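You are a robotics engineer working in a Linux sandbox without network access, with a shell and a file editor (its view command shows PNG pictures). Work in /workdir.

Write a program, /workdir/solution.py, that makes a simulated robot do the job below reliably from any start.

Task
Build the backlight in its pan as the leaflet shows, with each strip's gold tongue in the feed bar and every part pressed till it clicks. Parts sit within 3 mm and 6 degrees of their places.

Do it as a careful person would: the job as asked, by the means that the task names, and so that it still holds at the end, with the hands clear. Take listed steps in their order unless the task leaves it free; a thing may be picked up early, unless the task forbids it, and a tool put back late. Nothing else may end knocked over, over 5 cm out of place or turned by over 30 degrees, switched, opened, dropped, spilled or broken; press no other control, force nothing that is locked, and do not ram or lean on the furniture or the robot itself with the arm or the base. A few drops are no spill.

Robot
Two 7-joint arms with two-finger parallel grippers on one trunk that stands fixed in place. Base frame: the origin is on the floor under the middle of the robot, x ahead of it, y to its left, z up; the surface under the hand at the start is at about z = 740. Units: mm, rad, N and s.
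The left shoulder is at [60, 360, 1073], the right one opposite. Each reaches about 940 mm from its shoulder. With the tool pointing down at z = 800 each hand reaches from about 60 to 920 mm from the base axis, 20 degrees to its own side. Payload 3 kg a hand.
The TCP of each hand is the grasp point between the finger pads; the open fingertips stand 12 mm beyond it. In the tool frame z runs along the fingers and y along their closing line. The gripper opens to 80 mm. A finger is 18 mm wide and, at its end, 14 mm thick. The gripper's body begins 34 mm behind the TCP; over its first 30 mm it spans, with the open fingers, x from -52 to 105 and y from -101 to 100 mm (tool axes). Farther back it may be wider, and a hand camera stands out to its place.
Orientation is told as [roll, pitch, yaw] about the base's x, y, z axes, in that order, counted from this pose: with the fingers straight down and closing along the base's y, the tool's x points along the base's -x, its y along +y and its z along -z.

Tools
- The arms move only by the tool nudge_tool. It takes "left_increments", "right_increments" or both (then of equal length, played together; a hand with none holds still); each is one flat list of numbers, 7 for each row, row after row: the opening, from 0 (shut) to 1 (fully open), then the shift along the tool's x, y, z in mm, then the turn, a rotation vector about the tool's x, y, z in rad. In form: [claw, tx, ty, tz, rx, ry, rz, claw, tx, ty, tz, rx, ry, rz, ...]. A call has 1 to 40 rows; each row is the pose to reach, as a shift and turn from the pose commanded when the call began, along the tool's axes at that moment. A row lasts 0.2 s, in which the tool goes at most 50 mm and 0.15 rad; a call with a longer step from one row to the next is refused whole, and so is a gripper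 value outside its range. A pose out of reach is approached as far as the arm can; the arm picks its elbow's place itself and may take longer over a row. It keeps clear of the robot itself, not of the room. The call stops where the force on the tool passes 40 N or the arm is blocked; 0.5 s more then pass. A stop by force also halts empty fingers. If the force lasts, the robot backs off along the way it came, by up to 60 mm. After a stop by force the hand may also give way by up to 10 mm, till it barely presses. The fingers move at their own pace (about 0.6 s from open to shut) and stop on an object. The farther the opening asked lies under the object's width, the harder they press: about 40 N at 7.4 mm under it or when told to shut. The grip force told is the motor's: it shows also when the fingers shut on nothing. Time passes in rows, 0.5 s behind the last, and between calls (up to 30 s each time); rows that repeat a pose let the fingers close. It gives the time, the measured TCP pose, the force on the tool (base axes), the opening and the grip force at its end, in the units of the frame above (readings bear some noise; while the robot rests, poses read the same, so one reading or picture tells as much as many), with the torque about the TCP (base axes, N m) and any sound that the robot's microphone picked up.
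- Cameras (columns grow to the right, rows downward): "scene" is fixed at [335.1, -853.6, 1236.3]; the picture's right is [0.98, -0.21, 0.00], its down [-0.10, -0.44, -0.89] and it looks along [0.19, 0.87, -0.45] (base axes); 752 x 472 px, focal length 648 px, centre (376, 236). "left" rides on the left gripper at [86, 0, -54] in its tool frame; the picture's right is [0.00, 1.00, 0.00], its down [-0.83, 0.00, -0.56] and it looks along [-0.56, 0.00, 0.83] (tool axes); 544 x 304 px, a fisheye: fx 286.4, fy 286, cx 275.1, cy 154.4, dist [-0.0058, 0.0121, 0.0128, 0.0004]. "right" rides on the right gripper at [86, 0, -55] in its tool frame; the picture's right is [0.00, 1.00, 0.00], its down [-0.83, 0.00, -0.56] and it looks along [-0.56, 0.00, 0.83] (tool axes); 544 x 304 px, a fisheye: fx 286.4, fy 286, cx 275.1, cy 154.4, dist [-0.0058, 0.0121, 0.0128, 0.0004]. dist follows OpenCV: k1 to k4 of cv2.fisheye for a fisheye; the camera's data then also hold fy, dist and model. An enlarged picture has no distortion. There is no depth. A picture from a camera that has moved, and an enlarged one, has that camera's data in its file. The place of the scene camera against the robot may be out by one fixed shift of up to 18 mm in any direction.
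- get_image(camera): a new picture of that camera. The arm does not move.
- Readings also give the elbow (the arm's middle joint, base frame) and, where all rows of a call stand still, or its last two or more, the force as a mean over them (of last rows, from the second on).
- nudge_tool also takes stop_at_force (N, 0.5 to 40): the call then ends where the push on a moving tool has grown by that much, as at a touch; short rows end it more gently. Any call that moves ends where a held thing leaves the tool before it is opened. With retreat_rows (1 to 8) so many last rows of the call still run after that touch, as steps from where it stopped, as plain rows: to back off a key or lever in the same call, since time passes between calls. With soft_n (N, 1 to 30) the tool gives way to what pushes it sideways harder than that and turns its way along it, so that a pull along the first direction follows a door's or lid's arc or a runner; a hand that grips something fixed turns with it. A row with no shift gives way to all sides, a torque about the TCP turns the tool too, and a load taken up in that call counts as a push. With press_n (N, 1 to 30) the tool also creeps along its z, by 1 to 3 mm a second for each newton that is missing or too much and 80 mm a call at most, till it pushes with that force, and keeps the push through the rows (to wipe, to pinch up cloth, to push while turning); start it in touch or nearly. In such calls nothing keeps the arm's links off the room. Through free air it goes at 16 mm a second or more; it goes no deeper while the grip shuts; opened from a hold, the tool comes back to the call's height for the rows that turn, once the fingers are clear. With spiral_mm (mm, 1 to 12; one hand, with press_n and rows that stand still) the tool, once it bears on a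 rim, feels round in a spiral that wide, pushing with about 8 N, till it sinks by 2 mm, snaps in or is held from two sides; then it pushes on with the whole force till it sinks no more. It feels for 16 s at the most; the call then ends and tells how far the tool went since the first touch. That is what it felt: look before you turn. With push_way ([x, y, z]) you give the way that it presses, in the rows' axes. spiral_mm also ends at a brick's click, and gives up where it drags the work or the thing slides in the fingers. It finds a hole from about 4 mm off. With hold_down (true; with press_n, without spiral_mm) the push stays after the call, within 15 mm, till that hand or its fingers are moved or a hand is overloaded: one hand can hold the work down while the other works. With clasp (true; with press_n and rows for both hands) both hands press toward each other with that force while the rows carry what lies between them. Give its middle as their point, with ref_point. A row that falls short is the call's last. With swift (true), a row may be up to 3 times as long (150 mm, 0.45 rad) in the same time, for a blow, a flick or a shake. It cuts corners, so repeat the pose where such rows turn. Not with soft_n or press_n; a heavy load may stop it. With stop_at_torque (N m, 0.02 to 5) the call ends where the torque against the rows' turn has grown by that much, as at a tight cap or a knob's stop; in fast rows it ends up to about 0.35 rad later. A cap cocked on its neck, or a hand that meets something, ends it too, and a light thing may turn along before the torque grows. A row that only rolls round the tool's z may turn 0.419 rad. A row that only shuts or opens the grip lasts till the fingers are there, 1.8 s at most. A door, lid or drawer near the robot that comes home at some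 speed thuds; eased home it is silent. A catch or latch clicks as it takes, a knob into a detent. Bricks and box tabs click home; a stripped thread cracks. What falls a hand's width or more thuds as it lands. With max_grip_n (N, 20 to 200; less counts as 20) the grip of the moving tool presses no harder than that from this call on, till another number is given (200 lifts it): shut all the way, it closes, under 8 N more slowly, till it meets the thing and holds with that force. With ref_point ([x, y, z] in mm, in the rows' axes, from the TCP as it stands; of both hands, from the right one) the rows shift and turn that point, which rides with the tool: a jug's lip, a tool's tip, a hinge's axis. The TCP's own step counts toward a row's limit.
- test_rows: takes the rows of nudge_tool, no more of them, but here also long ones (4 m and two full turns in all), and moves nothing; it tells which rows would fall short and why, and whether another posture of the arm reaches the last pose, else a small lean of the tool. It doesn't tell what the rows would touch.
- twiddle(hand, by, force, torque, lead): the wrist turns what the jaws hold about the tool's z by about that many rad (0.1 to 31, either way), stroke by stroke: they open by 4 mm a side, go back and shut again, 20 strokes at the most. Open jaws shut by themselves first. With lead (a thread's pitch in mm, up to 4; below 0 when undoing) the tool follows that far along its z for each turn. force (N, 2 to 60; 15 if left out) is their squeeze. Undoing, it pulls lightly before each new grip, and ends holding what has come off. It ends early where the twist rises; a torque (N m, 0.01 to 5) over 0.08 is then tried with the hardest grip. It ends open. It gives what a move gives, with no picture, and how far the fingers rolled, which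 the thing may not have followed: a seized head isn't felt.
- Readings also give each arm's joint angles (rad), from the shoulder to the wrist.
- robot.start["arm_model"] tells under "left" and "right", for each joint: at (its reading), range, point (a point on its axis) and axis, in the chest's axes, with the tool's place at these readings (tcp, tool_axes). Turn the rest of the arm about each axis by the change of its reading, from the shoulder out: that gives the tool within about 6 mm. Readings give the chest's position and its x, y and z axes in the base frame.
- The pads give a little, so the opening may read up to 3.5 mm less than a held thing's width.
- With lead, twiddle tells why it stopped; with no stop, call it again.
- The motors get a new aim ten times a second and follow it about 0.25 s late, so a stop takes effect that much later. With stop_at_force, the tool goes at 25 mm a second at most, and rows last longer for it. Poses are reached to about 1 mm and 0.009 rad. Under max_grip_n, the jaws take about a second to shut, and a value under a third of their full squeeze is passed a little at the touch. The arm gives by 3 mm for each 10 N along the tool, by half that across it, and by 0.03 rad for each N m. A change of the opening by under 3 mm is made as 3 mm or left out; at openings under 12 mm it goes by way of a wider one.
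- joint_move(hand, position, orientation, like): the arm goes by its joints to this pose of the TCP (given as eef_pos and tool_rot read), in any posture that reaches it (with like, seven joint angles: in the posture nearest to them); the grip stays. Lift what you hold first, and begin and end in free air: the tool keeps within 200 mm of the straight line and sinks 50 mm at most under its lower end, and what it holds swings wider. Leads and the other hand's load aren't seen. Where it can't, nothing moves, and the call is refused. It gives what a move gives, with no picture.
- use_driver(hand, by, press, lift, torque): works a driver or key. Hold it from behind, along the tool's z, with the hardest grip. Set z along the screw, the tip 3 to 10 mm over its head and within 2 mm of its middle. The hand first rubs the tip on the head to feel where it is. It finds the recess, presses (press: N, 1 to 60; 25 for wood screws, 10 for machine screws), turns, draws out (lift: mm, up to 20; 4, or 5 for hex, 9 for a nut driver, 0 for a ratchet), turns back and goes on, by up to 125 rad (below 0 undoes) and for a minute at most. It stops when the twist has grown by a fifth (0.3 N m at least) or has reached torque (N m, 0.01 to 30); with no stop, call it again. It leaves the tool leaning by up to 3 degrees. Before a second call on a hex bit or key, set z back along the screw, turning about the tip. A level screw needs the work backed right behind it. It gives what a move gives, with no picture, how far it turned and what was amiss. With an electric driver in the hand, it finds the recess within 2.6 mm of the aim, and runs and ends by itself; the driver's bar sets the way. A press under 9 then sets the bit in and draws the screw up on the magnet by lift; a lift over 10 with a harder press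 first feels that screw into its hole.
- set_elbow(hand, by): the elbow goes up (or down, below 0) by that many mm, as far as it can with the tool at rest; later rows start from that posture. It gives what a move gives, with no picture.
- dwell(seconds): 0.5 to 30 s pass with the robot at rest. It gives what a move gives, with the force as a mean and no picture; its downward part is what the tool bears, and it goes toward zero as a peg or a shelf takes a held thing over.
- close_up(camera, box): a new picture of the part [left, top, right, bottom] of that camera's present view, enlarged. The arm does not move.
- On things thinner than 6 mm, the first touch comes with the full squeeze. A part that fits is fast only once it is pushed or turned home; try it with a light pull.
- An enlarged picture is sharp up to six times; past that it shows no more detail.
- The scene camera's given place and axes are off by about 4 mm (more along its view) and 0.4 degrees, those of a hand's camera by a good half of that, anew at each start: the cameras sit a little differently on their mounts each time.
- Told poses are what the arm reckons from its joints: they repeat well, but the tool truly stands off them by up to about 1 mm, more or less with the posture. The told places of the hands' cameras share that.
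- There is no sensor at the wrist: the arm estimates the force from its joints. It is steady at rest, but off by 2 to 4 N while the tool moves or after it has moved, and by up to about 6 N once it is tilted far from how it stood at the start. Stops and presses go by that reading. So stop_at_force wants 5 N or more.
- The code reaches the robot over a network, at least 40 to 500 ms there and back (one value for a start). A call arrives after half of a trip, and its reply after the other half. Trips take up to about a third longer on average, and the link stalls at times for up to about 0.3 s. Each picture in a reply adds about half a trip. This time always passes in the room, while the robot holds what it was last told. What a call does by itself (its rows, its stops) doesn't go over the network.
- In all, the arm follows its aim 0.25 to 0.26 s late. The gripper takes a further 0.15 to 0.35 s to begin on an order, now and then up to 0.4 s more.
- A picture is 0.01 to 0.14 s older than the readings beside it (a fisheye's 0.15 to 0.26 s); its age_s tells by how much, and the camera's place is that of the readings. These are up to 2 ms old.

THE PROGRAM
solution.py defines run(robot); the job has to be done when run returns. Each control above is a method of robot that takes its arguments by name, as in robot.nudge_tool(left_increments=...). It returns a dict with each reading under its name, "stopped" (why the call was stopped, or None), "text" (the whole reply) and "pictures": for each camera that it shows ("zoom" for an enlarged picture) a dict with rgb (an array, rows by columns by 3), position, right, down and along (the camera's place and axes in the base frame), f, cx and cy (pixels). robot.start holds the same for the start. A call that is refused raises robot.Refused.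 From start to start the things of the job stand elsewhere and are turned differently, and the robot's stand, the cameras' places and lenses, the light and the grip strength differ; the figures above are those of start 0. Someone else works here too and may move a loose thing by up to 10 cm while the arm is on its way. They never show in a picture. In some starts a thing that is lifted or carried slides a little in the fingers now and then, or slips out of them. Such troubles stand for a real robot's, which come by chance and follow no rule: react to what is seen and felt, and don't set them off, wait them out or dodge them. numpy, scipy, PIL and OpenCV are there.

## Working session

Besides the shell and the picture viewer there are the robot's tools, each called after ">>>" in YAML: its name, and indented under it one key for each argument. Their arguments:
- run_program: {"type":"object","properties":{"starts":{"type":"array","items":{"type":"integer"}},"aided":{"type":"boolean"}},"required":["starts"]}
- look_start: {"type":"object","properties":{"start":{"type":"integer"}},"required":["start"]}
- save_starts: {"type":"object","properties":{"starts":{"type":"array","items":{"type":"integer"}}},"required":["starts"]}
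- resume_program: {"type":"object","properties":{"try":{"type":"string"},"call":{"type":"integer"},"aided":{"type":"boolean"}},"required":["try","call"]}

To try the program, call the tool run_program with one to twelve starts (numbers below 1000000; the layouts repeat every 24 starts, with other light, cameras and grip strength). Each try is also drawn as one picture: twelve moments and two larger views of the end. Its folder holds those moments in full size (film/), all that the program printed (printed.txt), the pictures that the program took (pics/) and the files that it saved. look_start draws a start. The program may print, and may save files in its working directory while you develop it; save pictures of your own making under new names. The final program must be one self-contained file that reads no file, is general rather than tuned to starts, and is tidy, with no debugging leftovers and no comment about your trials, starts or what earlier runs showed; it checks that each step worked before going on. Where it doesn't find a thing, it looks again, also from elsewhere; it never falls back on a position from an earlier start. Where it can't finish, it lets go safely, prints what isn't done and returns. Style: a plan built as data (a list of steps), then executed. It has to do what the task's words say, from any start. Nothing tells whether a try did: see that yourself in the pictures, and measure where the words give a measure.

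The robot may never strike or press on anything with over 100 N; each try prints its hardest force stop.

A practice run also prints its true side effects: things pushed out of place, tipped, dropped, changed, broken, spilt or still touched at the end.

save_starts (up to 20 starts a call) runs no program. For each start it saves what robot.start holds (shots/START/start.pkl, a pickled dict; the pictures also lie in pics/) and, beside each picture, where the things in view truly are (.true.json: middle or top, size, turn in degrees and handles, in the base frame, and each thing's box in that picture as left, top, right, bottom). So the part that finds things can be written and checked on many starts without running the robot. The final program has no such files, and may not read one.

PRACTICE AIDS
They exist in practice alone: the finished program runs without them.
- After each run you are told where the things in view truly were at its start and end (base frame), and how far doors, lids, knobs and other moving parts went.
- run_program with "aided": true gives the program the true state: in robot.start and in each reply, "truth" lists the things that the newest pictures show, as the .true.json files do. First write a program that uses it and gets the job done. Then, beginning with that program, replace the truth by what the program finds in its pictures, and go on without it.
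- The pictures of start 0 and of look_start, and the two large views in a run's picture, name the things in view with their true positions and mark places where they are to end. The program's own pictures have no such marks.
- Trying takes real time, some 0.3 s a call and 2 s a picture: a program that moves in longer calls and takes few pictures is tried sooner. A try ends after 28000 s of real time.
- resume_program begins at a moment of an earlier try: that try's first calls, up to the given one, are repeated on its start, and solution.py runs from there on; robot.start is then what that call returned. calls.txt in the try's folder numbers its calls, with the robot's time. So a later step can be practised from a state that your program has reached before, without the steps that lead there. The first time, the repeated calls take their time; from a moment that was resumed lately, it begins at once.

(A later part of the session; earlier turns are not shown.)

```bash
cd /workdir; cat src/g_job.py
```

```text
# ---------------------------------------------------------------- the steps

@dataclass(eq=False)
class Step:
    """One part and its seat in the pan's frame, with the marks that the seat shows when empty and when filled."""
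    kind: Kind
    seat: np.ndarray
    empty: list = ()
    filled: list = ()
    aside: tuple = (0, 0, 0)  # how far from the seat the held part has a plain background to be measured against

    def __str__(self):
        return f"{self.kind.name} at ({self.seat[0, 3]:.0f}, {self.seat[1, 3]:.0f}) of the pan"


def strip_step(x):
    seat = frame((x, -2, 11.5), PI / 2)
    leds = replace(LED_DISCS, solids=[apply(seat, disc) for disc in LED_DISCS.solids])
    return Step(STRIP, seat, rib_shape(x), [leds])


PLAN = [Step(BAR, frame((0, 126, 7.9))),
        *(strip_step(x) for x in RIBS),
        *(Step(PIN, frame(socket - (0, 0, 7.2)), socket_shape([socket])) for socket in SOCKETS),
        *(Step(RAIL, frame((0, 151.5 * side, 18)), aside=(0, 30 * side, 0)) for side in (1, -1))]

MEETING = frame((560, 0, 1000))  # where one hand passes a part to the other

# Shifts that are tried in turn when a part does not drop into its seat.
MISSES = ((0, 0), (0.6, 0), (-0.6, 0), (0, 0), (1.2, 0), (-1.2, 0), (0.3, 1.2), (-0.3, -1.2), (2.4, 0), (-2.4, 0))

# A rail's way into its close seat: shift toward the end that is nearer to the hand, height, and dip of that end.
THREADING = ((-1.5, 15, 0.04), (-1.5, 8, 0.04), (1.8, 8, 0.04), (1.8, 4.2, 0), (0, 4.2, 0))


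@dataclass(eq=False)
class Carry:
    """A part on its way: the hand's pose in the part's frame, and the pose that the part is to get."""
    arm: Arm
    part: Part
    grip: np.ndarray
    goal: np.ndarray

    @property
    def pick(self):
        return self.part.pose @ self.grip

    @property
    def put(self):
        return self.goal @ self.grip

    @property
    def is_held(self):
        """Whether the fingers stand as wide as the part is; they may have turned a canted one onto its edge."""
        part, kind = self.part, self.part.kind
        widest = EDGEWISE_WIDTH if part.on_edge else max(span(kind, self.grip), kind.width) + 2
        return self.arm.holds and (0 if part.cant else kind.width - 4) < self.arm.width < widest

    @property
    def load(self):
        """The box round the part in the hand's frame."""
        bulk = apply(inv(self.grip), self.part.kind.bulk)
        return np.c_[bulk.min(0), bulk.max(0)]

    def square_up(self):
        """Notes that the fingers have turned a canted part flat or, as their opening tells, onto its edge."""
        cant, on_edge = self.part.cant, self.arm.width < EDGEWISE_WIDTH
        turn = frame(roll=(np.copysign(PI / 2, cant) if on_edge else PI * round(cant / PI)) - cant)
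        self.part.pose, self.grip = self.part.pose @ turn, inv(turn) @ self.grip
        if self.part.on_edge:
            self.grip[2, 3] = self.arm.width / 2


def by_knob(kind, grip):
    return bool(kind.knobs) and abs(grip[0, 1]) > 0.7


def span(kind, grip):
    """How wide a part is between the fingers."""
    return kind.width + 1 if by_knob(kind, grip) else np.ptp(apply(inv(grip), kind.bulk)[:, 1])


def grips_of(part):
    """The poses, in the part's frame, in which a hand can take it, with a cost for the less firm ones."""
    if part.fallen:
        return fallen_pin_grips(part)
    if part.on_edge:
        return [(inv(part.pose) @ levelled(part.pose @ grip), abs(grip[:2, 3]) @ (0.05, 0.5))
                for grip in part.look.grips if (part.pose @ grip)[2, 2] > 0]
    pad, side = frame((0, 0, -8)), frame((0, 0, 0.8), roll=-part.cant) @ frame((0, 0, -0.8))
    across = [(side @ raised(grip @ pad @ frame(pitch=lean) @ inv(pad), 4 * abs(lean)),
               norm(grip[:2, 3]) / 20 + (grip - part.kind.grips[0])[2, 3] / 1.5)
              for grip in part.kind.grips for lean in (0, -0.3)]
    return across + [(grip, 5 + abs(grip[:2, 3]) @ (0.05, 0.5)) for grip in part.kind.knobs if not part.overturned]


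def fallen_pin_grips(part):
    """Grips with the fingertips just above the ground: leaning ones along the pin, upright ones from all sides."""
    middle = part.pose @ PIN_MIDDLE
    heading = np.arctan2(middle[1, 2], middle[0, 2])
    room = middle[2, 3] - part.bulk[:, 2].min() - 1
    ways = [(yaw, lean, 4.5 * np.sin(2 * lean)) for yaw in (0, PI) for lean in (-0.4, -0.25, 0.4, 0.75, 0.85)]
    ways += [*itertools.product(ROUND, [0], (0, 4.5, -4.5)), *itertools.product((0, PI), [0], (8.5, -8.5))]
    found = []
    for yaw, lean, x in ways:
        z = (room - (9 - abs(x)) * abs(np.sin(lean))) / np.cos(lean) - FINGERTIP
        end_off_pad = max(abs(x) + PIN_MIDDLE[2, 3] * abs(np.cos(yaw)) - 7, 0) * (abs(np.sin(yaw)) > 0.6)
        found.append((inv(part.pose) @ frame(middle[:3, 3], heading + yaw, lean) @ frame((-x, 0, -z)),
                      4 * abs(np.sin(yaw)) + 4 * abs(np.sin(2 * yaw)) + (x / 5.5) ** 4 + end_off_pad ** 2))
    return found


def seats_for(kind, seat, grip):
    """The poses in which a part fits a seat, if it is held firmly and so that the camera sees enough of the pan."""
    if kind is PIN:
        return [seat @ frame(yaw=-angles(grip)[0])]
    loose = abs(grip[0, 3]) > 84 or by_knob(kind, grip)
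    blind = kind is RAIL and grip[2, 2] < 0.99 and abs(grip[0, 3]) < 30
    return [] if loose or blind else [seat @ frame(yaw=turn) for turn in kind.turns]


def lies_in(part, seat):
    """Whether a loose part lies so in a seat that it only needs pressing."""
    offsets = [apply(seat @ frame(yaw=turn), part.kind.bulk) - part.bulk for turn in part.kind.turns]
    return any((abs(offset).max(0) < (1.3, 1.3, part.kind.let_go_between[0])).all() for offset in offsets)


def holder_seats(holders, grip):
    """Poses of a pin with its stem in a holder; the tilted ones spare the hand some lean and right themselves."""
    yaw, lean, roll = angles(grip)
    tilts = [tilt for tilt in (0.1, 0.25, 0.4) if -0.7 < lean - np.sign(lean) * tilt < 0.8 and abs(roll) < 0.05]
    return [holder @ frame((0, 0, 2.2 - STEM + 5.4 * tilt), turn, -np.sign(lean) * tilt)
            @ frame((0, 0, -2.2), -yaw) for holder in holders for turn in ROUND[::2] for tilt in tilts]


def lying_poses(spots, grip):
    """Poses of a pin laid on spots with the hand square to them, since the fingers square the pin up."""
    rests = [frame((0, 0, height), pitch=tilt) @ inv(PIN_MIDDLE) for tilt, height in PIN_RESTS]
    skews = [wrap(4 * angles(rest @ grip)[0]) / 4 for rest in rests]
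    return [spot @ frame(yaw=-skew) @ rest for spot in spots for rest, skew in zip(rests, skews)]


class Job(Bench):
    def __init__(self, robot, plan):
        super().__init__(robot, plan)
        self.carry = None
        self.tried = []

    def choose(self, parts, goals_for, limit=np.inf):
        """The easiest way to take one of the parts and bring it to one of the poses `goals_for(grip)`."""
        def effort(pose):
            failures = sum(norm((pose - other)[:3, 3]) < 10 and norm(turn_of(inv(pose) @ other)) < 0.2
                           for other in self.tried)
            return 6 * failures + abs(angles(pose)) @ (0.2, 3, 8) + np.array([arm.strain(pose) for arm in self.arms])

        self.unwind()
        options = []
        for part in parts:
            obstacles = self.obstacles(but=part)
            for grip, cost in grips_of(part):
                pick, width = part.pose @ grip, span(part.kind, grip)
                cost += effort(pick) + self.crowding(pick, width + PLAY, obstacles, 0 if part.fallen else PLAY)
                for goal in goals_for(grip) if min(cost) < limit else ():
                    put = raised(goal @ grip, max(part.kind.let_go_between[0], 1.5))
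                    costs = cost + effort(put) + self.crowding(put, width, obstacles)
                    tilt = np.arccos(min(goal[2, 2], 1))
                    costs += 8 * tilt + 4 * tilt ** 2 + norm((pick - put)[:3, 3]) / 500
                    options += [(total + 0.3 * (arm is not self.active), Carry(arm, part, grip, goal))
                                for total, arm in zip(costs, self.arms) if total < limit]
        options.sort(key=lambda option: option[0])
        for _ in range(30):
            if not options:
                break
            cost, carry = options.pop(0)
            self.use(carry.arm)
            LOG("  option", cost, carry.arm.side, carry.grip[[0, 2], 3], *[np.r_[(inv(self.pan) @ p)[:3, 3], angles(p)[:2]] for p in (carry.pick, carry.put)])
            there = [raised(carry.pick, 50), carry.pick]
            if carry.arm.reaches(there + [raised(carry.put, 50), carry.put]):
                return carry
            if not carry.arm.reaches(there):
                options = [(cost, other) for cost, other in options
                           if other.arm is not carry.arm or other.grip is not carry.grip]
        return None

    def inspect_pin(self, pin):
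        """Looks at a pin from near and strikes it off if there is none; after the last, less likely places follow."""
        place = (pin.pose @ PIN_MIDDLE)[:3, 3]
        poses = [eye(place + (-12, 0, 135), lean=0.3), eye(place + (-105, 0, 115))]
        arm, stem_up = self.handiest(poses[0]), pin.pose[2, 2] < -0.5
        pin.pose, pin.inspected = read_pin(self.pan, place, [self.near_view(arm, pose, place) for pose in poses]), True
        others = [part for part in self.parts(PIN) if part.inspected and part is not pin]
        if pin.pose is None or not apart([pin], others + [part for part in self.seated if part.kind is PIN]):
            self.loose.remove(pin)
            if self.maybe_pins and not self.parts(PIN):
                self.loose.append(self.maybe_pins.pop(0))
        elif stem_up and not pin.fallen:  # on its tip, a pin has much the same outline as on its stem
            pin.pose = pin.pose @ PIN_MIDDLE @ frame(pitch=PI) @ inv(PIN_MIDDLE)

    def check_place(self, carry):
        """Sees from just above whether a part is still there and where exactly, unless something hides it."""
        part, kind = carry.part, carry.part.kind
        middle = (part.pose @ PIN_MIDDLE)[:3, 3] if kind is PIN else None
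        if kind is PIN:
            sight = facing(middle, apply(carry.arm.pose, CAMERA_AT))
            if clearance(sight, [((-15, 4), (-5, 5), (10, 100))], self.obstacles(but=part)) < 0:
                return
        spread = (1.5, 1.5, 0.6, 0, 0, 0) if kind is PIN else (3, 3, 1, 0.003, 0.005, 0.015)
        pose, share = fit_lying(part.look, part.pose, [carry.arm.look(middle)], spread, (5, 3, 2, 1, 0.6),
                                frame(part.pose[:3, 3]))
        LOG("  pre", six(inv(part.pose) @ pose), share)
        if share < (0.3 if part.cant else 0.5):
            self.loose.remove(part)
            raise Trouble(f"the {kind.name} is no longer where it was seen")
        part.pose = pose

    def pick_up(self, carry):
        """Feels down round a part with the fingers a little wider than it, grips it and lifts it."""
        arm, part, kind = carry.arm, carry.part, carry.part.kind
        opening = span(kind, carry.grip) + PLAY
        self.hover(arm, carry.pick, 28, opening)
        self.tried.append(carry.pick)
        self.check_place(carry)
        self.maybe_pins = []
        height = arm.lower(carry.pick)
        LOG("  at", six(inv(carry.pick) @ arm.pose))
        if height > 2.5:
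            raise Trouble(f"the fingers met something on their way down to the {kind.name}")
        if arm.touches:
            arm.move(raised(arm.aim, 0.7))
        carry.grip = inv(part.pose) @ arm.pose @ frame((0, (inv(arm.pose) @ carry.pick)[1, 3], 0))
        try:
            arm.set_fingers(0, gently=part.fallen)
            LOG("  joints", arm.side, arm.joints)
            LOG("  gripped", arm.width, six(inv(carry.pick) @ arm.pose))
            if not carry.is_held:
                raise Trouble(f"the fingers did not get hold of the {kind.name}")
        except Trouble:
            arm.set_fingers(opening)
            raise
        self.carry = carry
        if part.cant and not by_knob(kind, carry.grip):
            carry.square_up()
        arm.move(raised(arm.aim, 25), stride=5, stop_at_force=15)

    def measure_hold(self):
        """Sees how the part sits in the fingers, slid or not; gives the view with the part masked out."""
        carry, arm, kind = self.carry, self.carry.arm, self.carry.part.kind
        if not carry.is_held:
            raise Trouble(f"the {kind.name} has slipped")
        pads, pose = arm.pose @ frame((0, 0, -8)), arm.pose @ inv(carry.grip)
        view = arm.look(pose[:3, 3] if kind is PIN else None, 28)
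        shape = kind.held_shape or kind.shape
        if kind is PIN:
            fits = (fit(shape, pose @ frame((0, 0, z)), [view], (0, 0, 1.5, 0, 0, 0), (3, 2, 1)) for z in (0, -3, -6))
        else:
            slides = [frame((x, 0, z), pitch=pitch) for x in (0, 5, -5) for pitch in (0, 0.08, -0.08, 0.2, -0.2)
                      for z in (0, -3, -6)]
            fits = (fit(shape, pads @ slide @ inv(pads) @ pose, [view], (2, 0.3, 2, 0.005, 0.04, 0.015), about=pads)
                    for slide in slides)
        found, share = best_fit(fits, 0.8 if kind in (BAR, STRIP) else 0.65)
        LOG("  hold", six(inv(arm.pose) @ found @ carry.grip), share)
        if share < (0.25 if kind is PIN else 0.35):
            raise Trouble(f"the {kind.name} is not rightly in the fingers")
        carry.grip = inv(found) @ arm.pose
        view.hide(found, kind.solids)
        return view

    def bring(self, aside=(0, 0, 0)):
        self.use(self.carry.arm)
        self.tried.append(self.carry.put)
        self.hover(self.carry.arm, shifted(self.carry.put, aside), 15, load=[self.carry.load])

    def thread_in(self, seat):
        """Dips one end of the held rail into the pan, slides it to the side wall there, levels it and lowers it."""
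        arm, grip = self.carry.arm, self.carry.grip
        end = np.sign(grip[0, 3])
        start, *way = (seat @ frame((end * x, 0, z), pitch=end * dip) @ grip for x, z, dip in THREADING)
        arm.settle(start)
        arm.move(*(arm.aim @ inv(start) @ pose for pose in way), stride=1.5, stop_at_force=25)
        LOG("  threaded", six(inv(seat @ grip) @ arm.pose), _last[0][arm.side + '_ft_force'])
        arm.feel_down(THREADING[-1][1] - RAIL.let_go_between[0], 7)
        return (arm.pose - seat @ grip)[2, 3]

    def set_down(self, measure_seat, aside=(0, 0, 0)):
        """Brings the part over its seat, lines it up by sight and lowers it till it is in."""
        carry, arm, kind = self.carry, self.carry.arm, self.carry.part.kind
        lowest, highest = kind.let_go_between
        self.bring(aside)
        over, least = arm.aim, np.inf
        LOG("  joints", arm.side, arm.joints)
        for miss in MISSES:
            seat = measure_seat(self.measure_hold())
            aim = seat @ carry.grip @ frame((*miss, 0))
            height = self.thread_in(aim @ inv(carry.grip)) if kind is RAIL else arm.lower(aim, lowest, force=10)
            LOG("  down", height, six(inv(seat @ carry.grip) @ arm.pose), arm.heard_click)
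            if height < highest:
                carry.goal = seat
                return
            arm.move(raised(arm.aim, (over - arm.aim)[2, 3]), over, stride=8, rest=2)
            least = min(least, height)
        if kind is RAIL and least > 7:  # the wall never entered a slot
            self.roll_rail(PI)
            raise Trouble("the end rail lay upside down")
        raise Trouble(f"the {kind.name} does not go into its seat")

    def lay_down(self):
        """Brings the part to its goal, lowers it till it bears, and lets go."""
        self.bring()
        self.carry.arm.lower(self.carry.put, -0.5)
        self.let_go()

    def let_go(self):
        arm, part = self.carry.arm, self.carry.part
        part.pose, self.carry = self.carry.goal, None
        arm.set_fingers(max(part.kind.width, arm.width + 1) + 3)
        arm.move(raised(arm.aim, 24), stride=8)

    def put_back(self):
        """Returns what a hand still holds to where it came from or, if that has failed, lowers it where it is."""
        carry = self.carry
        if carry is not None and carry.arm.holds:
            failed_before, carry.goal = carry.goal is carry.part.pose, carry.part.pose
            if failed_before:
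                carry.arm.feel_down((carry.arm.pose - self.pan)[2, 3], 7, stride=9)
            if failed_before or norm((carry.arm.pose - carry.pick)[:3, 3]) < 5:
                self.let_go()
            else:
                self.lay_down()
        self.carry = None

    def listen(self):
        """Forgets the clicks heard so far."""
        for arm in self.arms:
            arm.heard_click = False

    def press_home(self, part, yaw):
        """Presses on a part with the shut fingertips, harder each time, till its click has been heard."""
        over = frame(apply(part.pose, part.kind.press_at) + (0, 0, 8 + FINGERTIP), yaw)
        arm = self.handiest(over)
        self.travel(arm, raised(over, 12), opening=0)
        for force in (24, 30, 35):
            arm.settle(over, 0.7)
            start = arm.aim
            arm.feel_down(8 + 0.7 * force, force, 0.85)
            height = arm.pose[2, 3] - over[2, 3] + 8
            LOG("  press", force, height, six(inv(over) @ arm.pose)[:2], sum(a.heard_click for a in self.arms), _last[0][arm.side + '_ft_force'])
            arm.move(start, stride=10)
            if abs(height) > 3.5:
                raise Trouble(f"the {part.kind.name} does not lie in its seat")
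            if any(each.heard_click for each in self.arms):
                return
        raise Trouble(f"the {part.kind.name} did not click home")

    def open_spots(self, pin):
        """Poses on the mat, one for each heading, in which a lying pin has room for an upright and a leaning hand."""
        def awkwardness(spot):
            hands = [spot @ frame((2, 0, 16), pitch=lean) for lean in (0, 0.8)]
            gap = norm(obstacles - spot[:3, 3], axis=1).min()
            return (max(self.crowding(hand, 40, obstacles) for hand in hands) + max(30 - gap, 0) / 3
                    + min(max(map(arm.strain, hands)) for arm in self.arms) + norm((spot - pin.pose)[:3, 3]) / 150)

        obstacles = self.obstacles(but=pin)
        best = [min((self.pan @ frame((x, y, 0), heading) for x in (-160, -145, -130) for y in range(-280, 281, 15)),
                    key=awkwardness) for heading in ROUND[::3]]
        LOG("  spots", *[np.r_[(inv(self.pan) @ s)[:2, 3], awkwardness(s)] for s in best])
        return sorted(best, key=awkwardness)[:3]

    def stand_up(self, pins, limit):
        """Brings a fallen pin upright into a holder or, if that costs more than `limit`, lays it out in the open."""
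        def seat_seen(view):
            holder = min(empty, key=lambda pose: norm((pose - carry.goal)[:3, 3]))
            seen, share = fit(HOLDER_SHAPE, holder, [view], (1, 1.5, 1, 0, 0, 0))
            LOG("  holder", six(inv(holder) @ seen)[:3], share, np.arccos(carry.goal[2, 2]))
            if share < 0.3:
                raise Trouble("no holder is to be seen under the pin")
            return seen @ inv(holder) @ carry.goal

        empty = [pose for pose in (self.pan @ frame(top) for top in HOLDERS)
                 if all(norm((part.bulk - pose[:3, 3])[:, :2], axis=1).min() > 12 for part in self.loose)]
        carry = self.choose(pins, functools.partial(holder_seats, empty), limit)
        if carry is not None:
            self.pick_up(carry)
            self.set_down(seat_seen)
            self.let_go()
        else:
            carries = (self.choose([pin], functools.partial(lying_poses, self.open_spots(pin))) for pin in pins)
            carry = next(filter(None, carries), None)
            if carry is None:
                raise Trouble("no hand gets at the fallen pin")
            self.pick_up(carry)
            self.lay_down()
        carry.part.inspected = False

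    def standing_pins(self):
        """The pins that stand, each seen from near. A fallen one is stood up if it lies in the pan or is the last."""
        for limit in (20, 25, TOUCH, TOUCH, TOUCH, TOUCH):
            while unseen := [pin for pin in self.parts(PIN) if not pin.inspected]:
                self.inspect_pin(min(unseen, key=lambda pin: norm((pin.pose - self.active.pose)[:3, 3])))
            due = list(filter(self.over_pan, self.parts(PIN))) or self.parts(PIN)
            standing = [pin for pin in due if not pin.fallen]
            if standing or not due:
                return standing
            self.stand_up(due, limit)
        raise Trouble("the fallen pin does not stay upright")

    def hand_over(self, turn):
        """Holds out a part whose top is turned away from the hand by `turn`; the other hand takes it from its top."""
        given, kind = self.carry, self.carry.part.kind
        giver, taker = sorted(self.arms, key=lambda arm: arm is not given.arm)
        heading = frame(yaw=PI * (given.grip[0, 0] < 0))
        offered = MEETING @ frame(roll=giver.sign * turn / 2) @ heading
        held_at = (heading @ given.grip)[0, 3]
        grip = heading @ frame((held_at - np.copysign(48 if turn == PI else 85, held_at), 0, kind.grips[0][2, 3]))
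        self.travel(giver, offered @ given.grip, load=[given.load])
        ahead = shifted(MEETING, (90, 320 * taker.sign, -20))  # reaching out first keeps the elbow on top
        taker.move(ahead, offered @ raised(grip, 150), offered @ raised(grip, 50), rest=2, opening=kind.width + 20)
        taker.move(giver.pose @ inv(given.grip) @ grip, stride=5, rest=2, stop_at_force=15)
        taker.set_fingers(0)
        LOG("  taken", taker.width, giver.width, six(inv(giver.pose @ inv(given.grip) @ grip) @ taker.pose), giver.joints, taker.joints, _last[0]['left_ft_force'])
        if not kind.width - 4 < taker.width < kind.width + 2:
            taker.set_fingers(kind.width + 20)
            raise Trouble(f"the {kind.name} was not handed over")
        self.carry = replace(given, arm=taker, grip=grip)
        giver.set_fingers(kind.width + 10)
        giver.move(giver.aim @ frame((0, 0, 120)))

    def turn_face_up(self):
        """Passes a bar or strip from hand to hand till it is held from its top."""
        part = self.carry.part
        faces_away = part.on_edge and self.carry.grip[2, 1] * self.carry.arm.sign > 0
        if faces_away:  # the other hand only gets at its back
            self.carry.grip = OVERTURN @ self.carry.grip
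            self.hand_over(PI / 2)
            self.carry.grip = OVERTURN @ self.carry.grip
        self.hand_over(PI if faces_away or part.overturned else PI / 2)

    def lay_out(self):
        """Lays the held part where it is easily taken: a bar or strip across the pan, a rail on the strips' rests."""
        carry = self.carry
        spot = self.pan @ frame({BAR: (0, 38, 11.3), STRIP: (0, 38, 26),
                                 RAIL: (7, 196 * carry.arm.sign, 12)}[carry.part.kind])
        turn = angles(spot @ carry.grip)[0] - carry.arm.easy_yaw(spot)
        carry.goal = spot @ frame(yaw=PI * (np.cos(turn) < 0))
        carry.part.pose = carry.goal.copy()
        self.lay_down()

    def roll_rail(self, turn):
        """Gives the held rail a quarter or half turn about its length and lays it out."""
        carry, axis = self.carry, frame(RAIL_BODY.mean(0))
        roll = -carry.arm.sign * np.sign(carry.grip[0, 0]) * turn
        carry.grip = axis @ frame(roll=roll) @ inv(axis) @ carry.grip
        carry.part.pose = carry.part.pose @ axis @ frame(roll=-roll) @ inv(axis)
        self.hand_over(turn)
        self.lay_out()

    def shove_out(self, rail):
        """Pushes a rail along its length till its end stands out, if no finger fits between it and the pan."""
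        x, y, _ = apply(inv(self.pan) @ rail.pose, RAIL_BODY).T
        if 150 < abs(y).min() < 171 and abs(y).max() < 195 and x.min() < -70:
            start = self.pan @ frame((x.min() - 15, 183 * np.sign(y[0]), 6 + FINGERTIP))
            arm = self.handiest(start)
            self.hover(arm, start, 20, opening=0)
            if arm.lower(start) > 2.5:
                raise Trouble("the fingers met something on their way down before the end rail")
            arm.move(arm.aim @ frame((-59 - x.min(), 0, 0)), stride=5, stop_at_force=10)
            arm.move(raised(arm.aim @ frame((-3, 0, 0)), 30), stride=10)
            raise Trouble("the end rail lay too close to the pan")

    def lay_flat(self, parts):
        """Lays out one of the long parts that are canted, on edge, overturned or hemmed in."""
        def held_out(grip):
            return [MEETING @ inv(grip)]

        if parts[0].kind is RAIL and not self.choose(parts, held_out, TOUCH):
            self.shove_out(parts[0])
        carry = self.choose(parts, held_out)
        if carry is None:
            raise Trouble(f"no hand gets at the {parts[0].kind.name}")
        self.pick_up(carry)
        if carry.part.overturned or carry.part.on_edge:
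            self.turn_face_up()
        self.lay_out()
        return carry.part

    def next_parts(self, kind):
        """The parts to choose from: what lies in the pan or on top of others has to go first."""
        if kind is PIN:
            return self.standing_pins()
        ranks = {part: part.bulk[:, 2].mean() + 12 * self.over_pan(part) for part in self.parts(kind)}
        return [part for part, rank in ranks.items() if rank > max(ranks.values()) - 4]

    def prepare(self, step):
        """How a part gets to the seat of a step; where none lies ready for that, one is first made ready."""
        parts, seats = self.next_parts(step.kind), functools.partial(seats_for, step.kind, self.pan @ step.seat)
        if not parts:
            raise Trouble(f"no {step.kind.name} is to be seen")
        if step.kind is PIN:
            carry = self.choose(parts, seats)
        else:
            carry = (self.choose([part for part in parts if not part.cant], seats, TOUCH)
                     or self.choose([self.lay_flat(parts)], seats))
        if carry is None:
            raise Trouble(f"no hand gets the {step.kind.name} to its seat")
        return carry

    def set_in(self, step):
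        """Fetches a part and leaves it lying in its seat."""
        def seat_seen(view):
            pan = self.refit_pan([view], (1.5, 1.5, 0.4, 0, 0, 0.004), (2.5, 1.5, 1, 0.6), frame(view.hand_pose[:3, 3]))
            return (self.pan if pan is None else pan) @ seat

        carry = self.prepare(step)
        self.pick_up(carry)
        if step.kind is RAIL and carry.arm.width < RAIL.width - 1.4:
            self.roll_rail(PI / 2)
            raise Trouble("the end rail lay on its side")
        seat = inv(self.pan) @ carry.goal
        self.listen()
        self.set_down(seat_seen, step.aside)
        self.let_go()
        return carry.part, angles(carry.put)[0]

    def install(self, step):
        self.listen()
        lying = [part for part in self.parts(step.kind) if lies_in(part, self.pan @ step.seat)]
        part, yaw = (lying[0], 0) if lying else self.set_in(step)
        self.press_home(part, yaw)
        self.loose.remove(part)
        self.done.append(step)
        self.tried = []

    def achieve(self, step):
        """Tries a step till it is done; after a mishap the hand is emptied and the bench looked over anew."""
        for attempt in range(ATTEMPTS):
            try:
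                self.put_back()
                self.get_bearings()
                if attempt or not self.loose:
                    self.survey(max(attempt - 1, 0))
                self.install(step)
                return True
            except self.mishaps as mishap:
                print(f"{step}: {mishap}")
        return False

    def retire(self):
        """Lets go and takes the hands clear."""
        for action in (self.put_back, self.put_back, *[functools.partial(self.use, None)] * 2):
            try:
                action()
            except self.mishaps as mishap:
                print(mishap)
```

```bash
cd /workdir; cat runs/053_start329/printed.txt | head -30; grep -n "" runs/053_start329/log.txt | grep -vE "parked|EVENT nudge_tool None" | cut -c1-170 | sed -n 60,150p
```

```text
support pin at (0, -5) of the pan: the support pin does not lie in its seat
support pin at (0, -5) of the pan: the fingers met something on their way down to the support pin
support pin at (0, -5) of the pan: the fingers met something on their way down to the support pin
support pin at (0, -5) of the pan: the fingers met something on their way down to the support pin
support pin at (0, -5) of the pan: the fingers met something on their way down to the support pin
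support pin at (0, -5) of the pan: the fingers met something on their way down to the support pin
support pin at (0, -5) of the pan: the fingers met something on their way down to the support pin
support pin at (0, -5) of the pan: the fingers met something on their way down to the support pin
Not done: support pin at (0, -5) of the pan; support pin at (-48, 75) of the pan; support pin at (-48, -85) of the pan; end rail at (0, 152) of the pan; end rail at (0, -152) of the pan
seated 7 real 1098 cpu 61
65:[v29 c190] support pin at (48, 75) of the pan
66:[v31 c195]   pin [-124.12   35.44   11.51] [0. 0. 1.] 1.0
67:[v33 c199]   pin [-166.31    9.58   11.29] [0. 0. 1.] 0.96
68:[v35 c203]   pin [-201.37    2.67   11.3 ] [0. 0. 1.] 0.94
69:[v37 c207]   pin [-196.85  148.52   11.11] [0. 0. 1.] 0.97
71:[v39 c212]   pin [-158.73 -257.67   11.43] [0. 0. 1.] 1.0
72:[v39 c212]   option 0.35 right [ 0.  21.3] [-124.12   35.44   21.11    0.     -0.  ] [48.  75.  26.1  0.  -0. ]
73:[v40 c215]   pre [ 0.55 -0.17 -0.13  0.    0.    0.  ] 1.0
74:[v40 c222]   at [-0.06  0.12 -0.19 -2.    2.    2.  ]
75:[v40 c223]   joints right [ 0.41  0.48  0.2   2.34 -0.28  0.34  0.86]
76:[v40 c223]   gripped 11.8 [-0.1   0.12  0.1   0.    0.   -0.  ]
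77:[v40 c225]   joints right [ 0.34  0.77  0.22  1.71 -0.24  0.69  0.68]
78:[v41 c226]   hold [-0.   -0.    0.13  0.   -0.    0.  ] 0.93
79:[v41 c226]   pan [ 0.59 -0.53  0.07  0.    0.   -0.1 ] 0.55
80:[v41 c231]   down 1.35 [-0.05 -0.03  1.35 -2.99 -8.02  4.48] False
81:[v41 c236]   press 24 0.32 [0.89 0.97] 1 [-1.   0.   2.7]
82:[v41 c237] support pin at (48, -85) of the pan
83:[v41 c237]   option 0.47 right [ 0.  21.3] [-166.89   10.09   20.89    0.     -0.  ] [ 48.  -85.   26.1   0.   -0. ]
84:[v42 c240]   pre [ 0.81 -0.05 -0.1   0.    0.    0.  ] 1.0
85:[v42 c250]   at [-0.3  -0.53 -0.49 -3.    7.    0.01]
86:[v42 c251]   joints right [ 0.42  0.4   0.19  2.5  -0.29  0.26  0.87]
87:[v42 c251]   gripped 12.0 [-0.   -0.62 -0.    0.   -0.    0.  ]
88:[v42 c254]   joints right [ 0.11  0.61  0.19  2.   -0.22  0.56  0.46]
89:[v43 c255]   hold [-0.   -0.    0.55  0.   -0.    0.  ] 0.94
90:[v43 c255]   pan [-0.74 -0.07  0.    0.    0.   -0.39] 0.59
91:[v43 c258]   down 0.54 [ 0.62  0.34  0.54  0.   -2.   -0.11] False
92:[v43 c263]   press 24 -0.01 [1.33 0.64] 1 [ 0.6 -0.1  1.1]
93:[v43 c264] support pin at (0, -5) of the pan
94:[v43 c264]   option 0.4 right [ 0.  21.3] [-201.24    3.15   20.9     0.     -0.  ] [ 0.  -5.  26.1  0.  -0. ]
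95:[v44 c267]   pre [ 0.99 -0.   -0.01  0.    0.    0.  ] 1.0
96:[v44 c274]   at [-0.24 -0.68 -0.69  5.   -2.   -1.99]
97:[v44 c275]   joints right [ 0.46  0.36  0.17  2.61 -0.3   0.19  0.92]
98:[v44 c275]   gripped 12.0 [-0.1  -0.68  0.    0.    2.   -0.01]
99:[v44 c277]   joints right [ 0.24  0.58  0.22  2.06 -0.23  0.51  0.63]
100:[v45 c278]   hold [-0.01 -0.03 -6.97  0.    0.   -0.  ] 0.26
101:[v45 c278]   pan [ 0.4   0.19 -0.02  0.    0.    0.58] 0.88
102:[v45 c282]   down 0.13 [-0.07  0.45  0.13 -0.01 -0.01 -2.68] False
103:[v45 c287]   press 24 -12.38 [-0.61  0.35] 0 [-4.9 -2.6 10. ]
104:[v45 c288] PRINT support pin at (0, -5) of the pan: the support pin does not lie in its seat
106:[v55 c309]   pan [-0.15  0.04  0.    0.    0.   -3.86] 0.81
107:[v55 c309] survey rail(2,-243,0) rail(2,-289,0)  pin(0,-5,5)  pin(-157,-259,0)  pin(0,-22,0)
108:[v55 c309] support pin at (0, -5) of the pan
110:[v57 c314]   pin [ -2.04 -24.57   9.5 ] [1.   0.09 0.  ] 0.95
111:[v59 c318]   pin [ -2.08 -24.42   9.5 ] [1.   0.08 0.  ] 0.98
112:[v61 c322]   pin [-157.73 -257.96   11.61] [0. 0. 1.] 0.99
113:[v61 c322]   spots [-160.    200.     13.46] [-130.   -250.      8.27] [-160.    125.      4.82] [-160.      5.      2.62] [-160.    20.     1.3] [-160.     35.      
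114:[v61 c322]   option 72.89 right [-6.7 16.2] [  2.44 -24.17  16.2    0.09   0.  ] [-163.18    8.18   13.2     2.36   -0.  ]
115:[v62 c325]   pre [-0.13  0.36  0.67  0.    0.   -0.  ] 0.94
116:[v62 c332]   at [ 0.28 -0.26  8.36  3.    0.01  3.42]
117:[v62 c332] PRINT support pin at (0, -5) of the pan: the fingers met something on their way down to the support pin
119:[v72 c354]   pan [-0.14 -0.08  0.    0.    0.   -0.23] 0.79
120:[v72 c354] survey rail(2,-243,0) rail(2,-289,0)  pin(-13,-25,10)  pin(-157,-259,0)  pin(-88,106,-7)
121:[v72 c354] support pin at (0, -5) of the pan
122:[v74 c358]   pin [-90.6  108.85  27.19] [ 0.62  0.6  -0.5 ] 0.38
124:[v76 c363]   pin [ -1.88 -24.25   9.5 ] [1.   0.08 0.  ] 0.99
125:[v78 c367]   pin [-157.4  -257.79   11.34] [0. 0. 1.] 1.0
126:[v78 c367]   spots [-160.    200.     13.46] [-130.   -250.      8.41] [-160.    125.      4.82] [-160.      5.      2.62] [-160.    20.     1.3] [-160.     35.      
127:[v78 c367]   option 74.35 right [-6.7 16.2] [  2.61 -23.89  16.2   -3.06   0.  ] [-164.5   20.    13.2   -0.     0. ]
128:[v79 c371]   pre [-0.18  0.24 -1.01  0.    0.   -0.  ] 0.99
129:[v79 c378]   at [-0.26 -0.09  7.92  0.   -2.    0.53]
130:[v79 c378] PRINT support pin at (0, -5) of the pan: the fingers met something on their way down to the support pin
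132:[v89 c401]   pan [-0.18  0.19  0.    0.    0.    0.73] 0.79
133:[v89 c401] survey rail(2,-289,0) rail(2,-243,0)  pin(-14,-25,10)  pin(-158,-259,0)  pin(-196,149,0)
134:[v89 c401] support pin at (0, -5) of the pan
135:[v91 c405]   pin [-197.33  148.43   11.57] [0. 0. 1.] 1.0
137:[v93 c410]   pin [ -1.57 -24.3    9.5 ] [1.   0.08 0.  ] 0.97
138:[v95 c414]   pin [-157.81 -257.89   12.06] [0. 0. 1.] 1.0
139:[v95 c414]   spots [-160.    200.     13.46] [-130.   -250.      8.21] [-145.  125.   11.] [-160.      5.      2.63] [-160.    20.     1.3] [-160.     35.      2.77] 
140:[v95 c414]   option 74.17 right [-9.24 11.3 ] [ -1.97 -24.33  18.74  -3.06   0.4 ] [-159.6    20.     15.74   -0.      0.4 ]
141:[v96 c418]   pre [ 0.16  0.04 -0.93  0.    0.   -0.  ] 1.0
142:[v96 c427]   at [-3.31 -0.45  7.51 -2.51  3.01 -3.49]
143:[v96 c427] PRINT support pin at (0, -5) of the pan: the fingers met something on their way down to the support pin
145:[v106 c450]   pan [ 0.24 -0.08  0.    0.    0.    0.61] 0.78
146:[v106 c450] survey rail(2,-243,0) rail(2,-289,0)  pin(-14,-25,9)  pin(-158,-259,0)  pin(-197,149,0)
147:[v106 c450] support pin at (0, -5) of the pan
148:[v108 c454]   pin [-197.31  148.51   11.33] [0. 0. 1.] 1.0
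150:[v108 c456]   untangled [-0.06 -0.82 -0.34  2.81 -0.26  1.14 -0.18] [ 0.   0.4  0.2 -4.   2.  -2. ]
151:[v110 c460]   pin [ -2.05 -24.47   9.5 ] [1.   0.08 0.  ] 0.97
152:[v112 c464]   pin [-158.02 -257.85   11.49] [0. 0. 1.] 0.99
153:[v112 c464]   spots [-160.    200.     13.46] [-130.  -250.     8.2] [-145.    155.      9.94] [-160.      5.      2.62] [-160.    20.     1.3] [-160.     35.      2.
154:[v112 c464]   option 74.86 right [-6.7 11.7] [ -2.05 -24.47  16.2   -0.18  -0.  ] [-160.      5.     13.2     2.36   -0.  ]
155:[v113 c467]   pre [-0.23 -0.2   0.86  0.   -0.    0.  ] 0.93
156:[v113 c477]   at [-0.18 -0.07  8.16  0.   -2.    1.44]
157:[v113 c477] PRINT support pin at (0, -5) of the pan: the fingers met something on their way down to the support pin
159:[v123 c499]   pan [-0.01 -0.1   0.    0.    0.   -1.27] 0.81
160:[v123 c499] survey rail(2,-289,0) rail(2,-243,0)  pin(-13,-25,10)  pin(-157,-259,0)  pin(-198,149,0)
161:[v123 c499] support pin at (0, -5) of the pan
162:[v125 c503]   pin [-197.63  148.19   11.57] [0. 0. 1.] 1.0
164:[v127 c508]   pin [ -2.04 -24.26   9.5 ] [1.   0.08 0.  ] 0.98
165:[v129 c512]   pin [-157.73 -257.7    11.86] [0. 0. 1.] 1.0
166:[v129 c512]   spots [-160.    200.     13.46] [-130.   -250.      8.26] [-145.    155.      9.95] [-160.      5.      2.62] [-160.     20.      1.29] [-160.     35.  
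```

```bash
cd /workdir; cat src/e_arm.py src/f_bench.py src/h_run.py
```

```text
# ---------------------------------------------------------------- one arm

UPPER_ARM, FOREARM, WRIST_BESIDE, WRIST_BEHIND = 327, 393, 88, 207
FOLDED = 235  # how near to the shoulder the wrist may come


class Trouble(Exception):
    """Something went wrong that another attempt may mend."""


class Arm:
    """Moves one hand and takes its pictures. `pose` is where it is, `aim` where it is told to be."""

    def __init__(self, robot, side):
        self.robot, self.side, self.sign = robot, side, 1 if side == "left" else -1
        self.shoulder = np.add(robot.start["chest position"], robot.start["arm_model"][side]["point"][0])
        self.parking, self.parked_joints = frame((340, 480 * self.sign, 1050)), None
        self.heard_click = False
        self.read(robot.start)
        self.aim, self.opening = self.pose, 80
        self.lens = robot.start["pictures"][side]
        camera = np.eye(4)
        camera[:3] = np.column_stack([self.lens[key] for key in ("right", "down", "along", "position")])
        self.mount, self.gain = inv(self.pose) @ camera, np.ones(3)

    def read(self, reply):
        self.pose = frame(reply[self.side + "_eef_pos"], *reply[self.side + "_tool_rot"][::-1])
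        self.width = reply[self.side + "_gripper_width"]
        self.holds = self.width > 0.3
        self.touches = bool(reply.get("stopped"))
        self.fell_short = "out of reach" in reply.get("text", "")
        self.joints = np.array(reply[self.side + "_joint angles"])
        self.wound_up = abs(self.joints[:5:2]).max() > 2.2
        self.heard_click |= any(sound in str(reply.get("heard")) for sound in ("snap", "click"))

    def easy_yaw(self, pose):
        """The yaw that has the wrist in the middle of its range."""
        x, y, _ = pose[:3, 3] - self.shoulder
        return np.arctan2(y, x) - self.sign * PI / 4

    def posture(self, pose):
        """The distance from the shoulder to the wrist and the wrist's bend, with the elbow on top."""
        x, y, z = (self.shoulder - pose[:3, 3]) @ pose[:3, :3]
        out, up = np.hypot(x, y) - WRIST_BESIDE, z - WRIST_BEHIND
        stretch = np.hypot(out, up)
        corner = np.arccos(np.clip((FOREARM ** 2 + stretch ** 2 - UPPER_ARM ** 2) / (2 * FOREARM * stretch), -1, 1))
        return stretch, 1.36 - corner - np.arctan2(up, out)

    def strain(self, pose):
        """A cost that grows as the arm nears full stretch, full fold, the other arm or the end of its wrist's range."""
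        (stretch, bend), wrist = self.posture(pose), apply(pose, (0, 0, WRIST_BEHIND))
        across = norm((wrist - self.shoulder * (1, -1, 1))[:2])
        roll = abs(wrap(angles(pose)[0] - self.easy_yaw(pose)))
        excess = [(stretch - 612) / 45, (FOLDED + 15 - stretch) / 22, (-0.35 - bend) / 0.07, (290 - across) / 45,
                  (-self.sign * wrist[1] - 50) / 130, (roll - 2.2) / 0.25]
        return (np.maximum(excess, 0) ** 2).sum()

    def route(self, start, goal):
        """Poses from one to another, on a line that bends away from the shoulder where the arm would fold up."""
        def unfolded(pose):
            away = (pose[:3, 3] - self.shoulder) * (1, 1, 0)
            return pose if self.posture(pose)[0] > FOLDED else unfolded(shifted(pose, 4 * away / norm(away)))

        return [*map(unfolded, self.way([goal], 40, 0.12, start)[:-1]), goal]

    def way(self, goals, stride=45, turn=0.13, start=None):
        """Poses along straight lines through the goals; the wrist turns within its range."""
        def coordinates(pose):
            yaw, pitch, roll = angles(pose)
            return np.r_[pose[:3, 3], self.easy_yaw(pose) + wrap(yaw - self.easy_yaw(pose)), pitch, roll]

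        poses = []
        ends = [coordinates(pose) for pose in (self.aim if start is None else start, *goals)]
        for a, b in zip(ends, ends[1:]):
            count = int(max(norm((b - a)[:3]) / stride, norm((b - a)[3:]) / turn)) + 1
            poses += [frame(c[:3], *c[3:]) for c in np.linspace(a, b, count + 1)[1:]]
        return poses

    def rows(self, poses):
        """The rows for a series of poses; their turns run on past half a turn."""
        numbers, last = [], np.zeros(3)
        for pose in poses:
            change = inv(self.aim) @ pose
            turn = turn_of(change)
            last = min(turn, turn * (1 - 2 * PI / max(norm(turn), 1e-9)), key=lambda way: norm(way - last))
            numbers += [self.opening / 80, *(change[:3, 3] * (-1, 1, -1)), *(last * (-1, 1, -1))]
        return {self.side + "_increments": [float(number) for number in numbers]}

    def reaches(self, goals):
        return "every row is in reach" in self.robot.test_rows(**self.rows(self.way(goals, 400, 1.0)))["text"]

    def move(self, *goals, stride=45, rest=0, opening=None, **guard):
        self.opening = self.opening if opening is None else opening
        poses, detours = self.way(goals, stride) + [goals[-1]] * rest, 0
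        while poses:
            call, poses = poses[:22], poses[22:]
            reply = self.robot.nudge_tool(**self.rows(call), **guard)
            self.read(reply)
            off = inv(call[-1]) @ self.pose
            astray = reply["stopped"] or norm(off[:3, 3]) > 6 or norm(turn_of(off)) > 0.05
            self.aim = self.pose if astray or self.fell_short else call[-1]
            if reply["stopped"]:
                raise Trouble(f"the {self.side} arm was {reply['stopped']}")
            if astray and poses:
                detours += 1
                if detours > 2:
                    raise Trouble(f"the {self.side} arm does not get to its goal")
                poses = self.way(poses, stride)

    def untangle(self):
        """Gives the parked arm the posture that it had when it was first parked."""
        LOG("  parked", self.side, self.joints)
        if self.parked_joints is None:
            self.parked_joints = self.joints
        elif abs(self.joints - self.parked_joints).max() > 0.7:
            self.read(self.robot.joint_move(hand=self.side, position=self.parking[:3, 3].tolist(),
                                            orientation=[0.0, 0.0, 0.0], like=self.parked_joints.tolist()))
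            self.aim = self.parking
            LOG("  untangled", self.joints, six(inv(self.parking) @ self.pose))

    def set_fingers(self, opening, gently=False):
        self.move(self.aim, rest=3, opening=opening, max_grip_n=20 if gently else 200)

    def settle(self, goal, tolerance=0.35):
        """Corrects the aim till the hand really stands at the goal."""
        for _ in range(4):
            error = inv(self.pose) @ goal
            if norm(error[:3, 3] * (1, 1, 0.5)) < tolerance and norm(turn_of(error) * (0.3, 0.5, 1)) < tolerance / 70:
                return
            self.move(self.aim @ error, stride=5, rest=2, stop_at_force=12)
        if norm((self.pose - goal)[:3, 3]) > 2.5:
            raise Trouble(f"the {self.side} arm does not get to its goal")

    def feel_down(self, depth, force, stride=2.0):
        """Goes down by `depth`, or till the push has grown by `force`."""
        reply = self.robot.nudge_tool(**self.rows(self.way([raised(self.aim, -depth)], stride)), stop_at_force=force)
        self.read(reply)
        self.aim = raised(self.aim, (self.pose - self.aim)[2, 3] if self.touches or self.fell_short else -depth)

    def lower(self, goal, least=0.0, force=7):
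        """Lines up over a goal and feels down till `least` above it; gives the height at which the hand stops."""
        for stop in (12, least) if (self.pose - goal)[2, 3] > 19 else (least,):
            height = (self.pose - goal)[2, 3]
            self.settle(raised(goal, height))
            self.feel_down(height - stop, force)
            if self.touches:
                break
        return (self.pose - goal)[2, 3]

    def look(self, at=None, radius=25):
        """A wide view, or one of what lies within `radius` of a point."""
        height, width = self.lens["rgb"].shape[:2]
        centre, half = np.array([self.lens["cx"], height / 2]), 185
        if at is not None:
            ray = apply(inv(self.pose @ self.mount), at)
            bearing = ray[:2] / norm(ray[:2]) * np.arctan2(norm(ray[:2]), ray[2])
            centre = np.clip((self.lens["cx"], self.lens["cy"]) + self.lens["f"] * bearing, 0, (width, height))
            half = self.lens["f"] * np.arctan(radius / norm(ray))
        frame_box = np.clip([centre - half, centre + half], 0, (width, height)).round().astype(int).ravel().tolist()
        picture = self.robot.close_up(camera=self.side, box=frame_box)["pictures"]["zoom"]
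        return View(picture, self.pose, self.mount, self.width, self.gain)


# ---------------------------------------------------------------- the workbench

# Places in the pan's frame and leans from which each camera looks its half of the mat over.
LOOKOUTS = ((-185, 220, 200, 0.3), (-185, 50, 200, 0.3), (-170, 140, 290, 0.3),
            (-80, 80, 300, 0.2), (-80, 240, 300, 0.2))
LOOKOUT_OFFSETS = (0, 20, -20)
TOUCH = 30  # the cost of a pose in which the hand would touch something
PLAY = 6.5  # how much wider than a part the fingers are opened to take it
ATTEMPTS = 8


def eye(camera_place, yaw=0.0, lean=0.0):
    """The pose of a hand whose camera is at the given place."""
    return frame(camera_place, yaw, lean) @ frame(-CAMERA_AT)


def clearance(pose, boxes, points, scale=1):
    """By how much boxes in a hand's frame could grow before they hold one of the points; negative if they do."""
    local = apply(inv(pose), points).T.copy()
    return min((np.maximum(sides[:, :1] - local, local - sides[:, 1:]) * scale).max(0).min(initial=99)
               for sides in np.array(boxes))


class Bench:
    """What is known of the things on the bench, and how the arms get about among them."""

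    def __init__(self, robot, plan):
        self.arms = [Arm(robot, "right"), Arm(robot, "left")]
        self.mishaps = (Trouble, robot.Refused)
        self.plan, self.done, self.uncalibrated = plan, [], list(self.arms)
        self.active = self.pan = None
        self.loose, self.maybe_pins, self.clutter = [], [], np.zeros((0, 3))

    @property
    def seated(self):
        return [Part(step.kind, self.pan @ step.seat) for step in self.done]

    def missing(self, kind):
        return sum(step.kind is kind and step not in self.done for step in self.plan)

    def parts(self, kind):
        return [part for part in self.loose if part.kind is kind]

    def over_pan(self, part):
        return in_pan(apply(inv(self.pan), part.bulk)).any()

    def obstacles(self, but=None):
        return np.vstack([apply(self.pan, FIXTURE_TOPS), self.clutter,
                          *(part.bulk for part in self.loose + self.seated if part is not but)])

    def crowding(self, pose, opening, obstacles, stroke=0):
        """A cost that grows as the fingers or the body of a hand come near to anything, and leaps at a touch."""
        boxes = gripper_boxes(opening, stroke)
        distances = norm(obstacles - pose[:3, 3], axis=1)
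        corners = apply(inv(self.pan) @ pose, np.vstack([box(*sides) for sides in boxes]))
        heights = corners[:, 2] - ground(corners)
        fingers = clearance(pose, boxes[:4], obstacles[distances < 70], np.array([[1], [1], [5]]))
        body = min(clearance(pose, boxes[4:], obstacles[distances < 220]), heights[32:].min())
        return ((max(5 - fingers, 0) / 2) ** 2 + (max(16 - body, 0) / 5) ** 2 + max(-heights[:32].min(), 0)
                + TOUCH * (fingers < 0 or body < 5))

    def travel(self, arm, goal, opening=None, load=()):
        """Goes up, across and down, as low as is safe for the hand and the boxes of its load; with a load, slowly."""
        obstacles = self.obstacles()
        obstacles = obstacles[obstacles[:, 2] > self.pan[2, 3] + 20]
        boxes = [*gripper_boxes(80), *load]
        for height in self.pan[2, 3] + np.arange(55, 220, 8):
            up, over = (raised(pose, max(height - pose[2, 3], 0)) for pose in (arm.aim, goal))
            route = arm.route(up, over)
            if all(clearance(pose, boxes, obstacles) > 14 for pose in route):
                break
        if (opening or 0) > arm.opening and up[2, 3] > arm.aim[2, 3] + 10:
            arm.move(up)
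        arm.move(up, *route, over, goal, stride=14 if load else 45, rest=2, opening=opening)

    def hover(self, arm, goal, least, opening=None, load=()):
        """Goes over a goal, at least `least` above it and so that the fingers and their load are in free air."""
        obstacles = self.obstacles()
        boxes, scale = [*gripper_boxes(opening or arm.width)[:4], *load], np.array([[0.6], [0.6], [1]])
        height = next((h for h in range(least, 50, 2) if clearance(raised(goal, h), boxes, obstacles, scale) > 5), 50)
        self.travel(arm, raised(goal, height), opening, load)

    def unwind(self):
        """Parks the arms if one has wound a joint nearly to its end."""
        if any(arm.wound_up for arm in self.arms):
            self.use(None)

    def handiest(self, pose):
        """Takes the arm for which a pose is easiest into use."""
        self.unwind()
        self.use(min(self.arms, key=lambda arm: arm.strain(pose) + 0.7 * (arm is not self.active)))
        return self.active

    def use(self, arm):
        """Parks every arm but this one."""
        for other in self.arms:
            if other is not arm and norm((other.pose - other.parking)[:3, 3]) > 40:
                self.travel(other, other.parking)
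                other.untangle()
        self.active = arm

    def near_view(self, arm, pose, place):
        """A view of a place from a pose of the hand, or from as far above it as the things round about demand."""
        obstacles = self.obstacles()
        while clearance(pose, gripper_boxes(60), obstacles) < 12:
            pose = raised(pose, 6)
        self.travel(arm, pose, opening=60)
        view = arm.look(place, 35)
        for part in self.seated:
            view.hide(part.pose, part.kind.solids)
        return view

    def view_from(self, arm, place, yaw=0.0, lean=0.0):
        self.use(arm)
        self.travel(arm, self.pan @ eye(place, yaw, lean), opening=80)
        return arm.look()

    def locate_pan(self):
        for arm in self.arms:
            arm.move(shifted(arm.aim, (min(400 - arm.aim[0, 3], 0), 0, 20)), arm.parking)
            arm.untangle()
        for arm, y in itertools.product(self.arms, (-40, 150, -200)):
            arm.move(frame((470, y, 1070), pitch=0.1), rest=2)
            view = arm.look()
            view.rgb *= finger_gain(view)
            self.pan = find_pan(view)
            if self.pan is not None:
                self.active = arm
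                return
            arm.move(arm.parking)
        raise Trouble("the pan is not to be seen")

    def calibrate(self, arm):
        """Finds how the camera sits on the hand, its colour balance, and the pan's exact pose."""
        side = arm.sign
        views = [self.view_from(arm, *where) for where in (
            ((0, 130 * side, 170), -side * PI / 2), ((-60, 0, 210), 0, 0.3),
            ((-70, -110 * side, 170), side), ((-120, 0, 170),))]
        found = calibration(views, arm.mount, self.pan)
        if found is None:
            raise Trouble("the pan's sockets are not to be seen")
        arm.mount, self.pan = found
        colours, seen = views[1].chart(level(self.pan, (-90, 90), (-145, 145), 5, 4))
        arm.gain = arm.gain * 160 / np.median(colours[seen], 0)

    def get_bearings(self):
        if self.pan is None:
            self.locate_pan()
        while self.uncalibrated:
            self.calibrate(self.uncalibrated[0])
            self.uncalibrated.pop(0)

    def refit_pan(self, views, spread, reaches, about=None):
        """The pan's pose, if the views show it by its rim and the marks of its seats; keeps track of its place."""
        marks = [patch for step in self.plan for patch in (step.filled if step in self.done else step.empty)]
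        pan, share = fit(RIM_SHAPE + marks, self.pan, views, spread, reaches, about)
        LOG("  pan", six(inv(self.pan if about is None else about) @ pan @ inv(self.pan) @ (self.pan if about is None else about)), share)
        if share < 0.3:
            return None
        self.pan = raised(pan, (self.pan - pan)[2, 3])
        return pan

    def survey(self, turn):
        """Lists what is loose on the mat; while a part is missing, looks again from elsewhere."""
        for offset in np.roll(LOOKOUT_OFFSETS, -turn):
            self.look_over(offset)
            if len(self.loose) == len(self.plan) - len(self.done):
                break

    def look_over(self, offset):
        views = []
        for arm in sorted(self.arms, key=lambda arm: arm is not self.active):
            views += [self.view_from(arm, (x + offset, y * arm.sign + offset, z), 0, lean)
                      for x, y, z, lean in LOOKOUTS]
        if self.refit_pan(views, (4, 4, 0, 0, 0, 0.02), (8, 5, 3, 2, 1)) is None:
            self.locate_pan()
            raise Trouble("the pan is no longer where it was seen")
        self.clutter = find_clutter(self.pan, views)
        found = []
        for kind in (RAIL, STRIP, BAR):
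            for view, part in itertools.product(views, self.seated):
                if (part.kind is RAIL) == (kind is RAIL):  # black and pale parts are not taken for each other
                    view.hide(part.pose, part.kind.solids)
            known = [part.pose for part in self.parts(kind)]
            found += find_long_parts(kind, self.missing(kind), self.pan, views, known, self.seated)
        left_in_pan = [Part(PIN, pin.pose) for pin in self.parts(PIN) if pin.inspected and self.over_pan(pin)]
        pins, count = apart(left_in_pan + find_pins(self.pan, views), found + self.seated), self.missing(PIN)
        self.loose, self.maybe_pins = found + pins[:count], pins[count:count + 8]
        LOG("survey", *[p.kind.name[-4:] + "(%.0f,%.0f,%.0f)" % tuple(apply(inv(self.pan), p.pose[:3, 3])) for p in self.loose])

def run(robot):
    job = Job(robot, PLAN)
    undone = list(itertools.dropwhile(job.achieve, PLAN))
    job.retire()
    print("Not done: " + "; ".join(map(str, undone)) if undone else "Every part has clicked home.")
```

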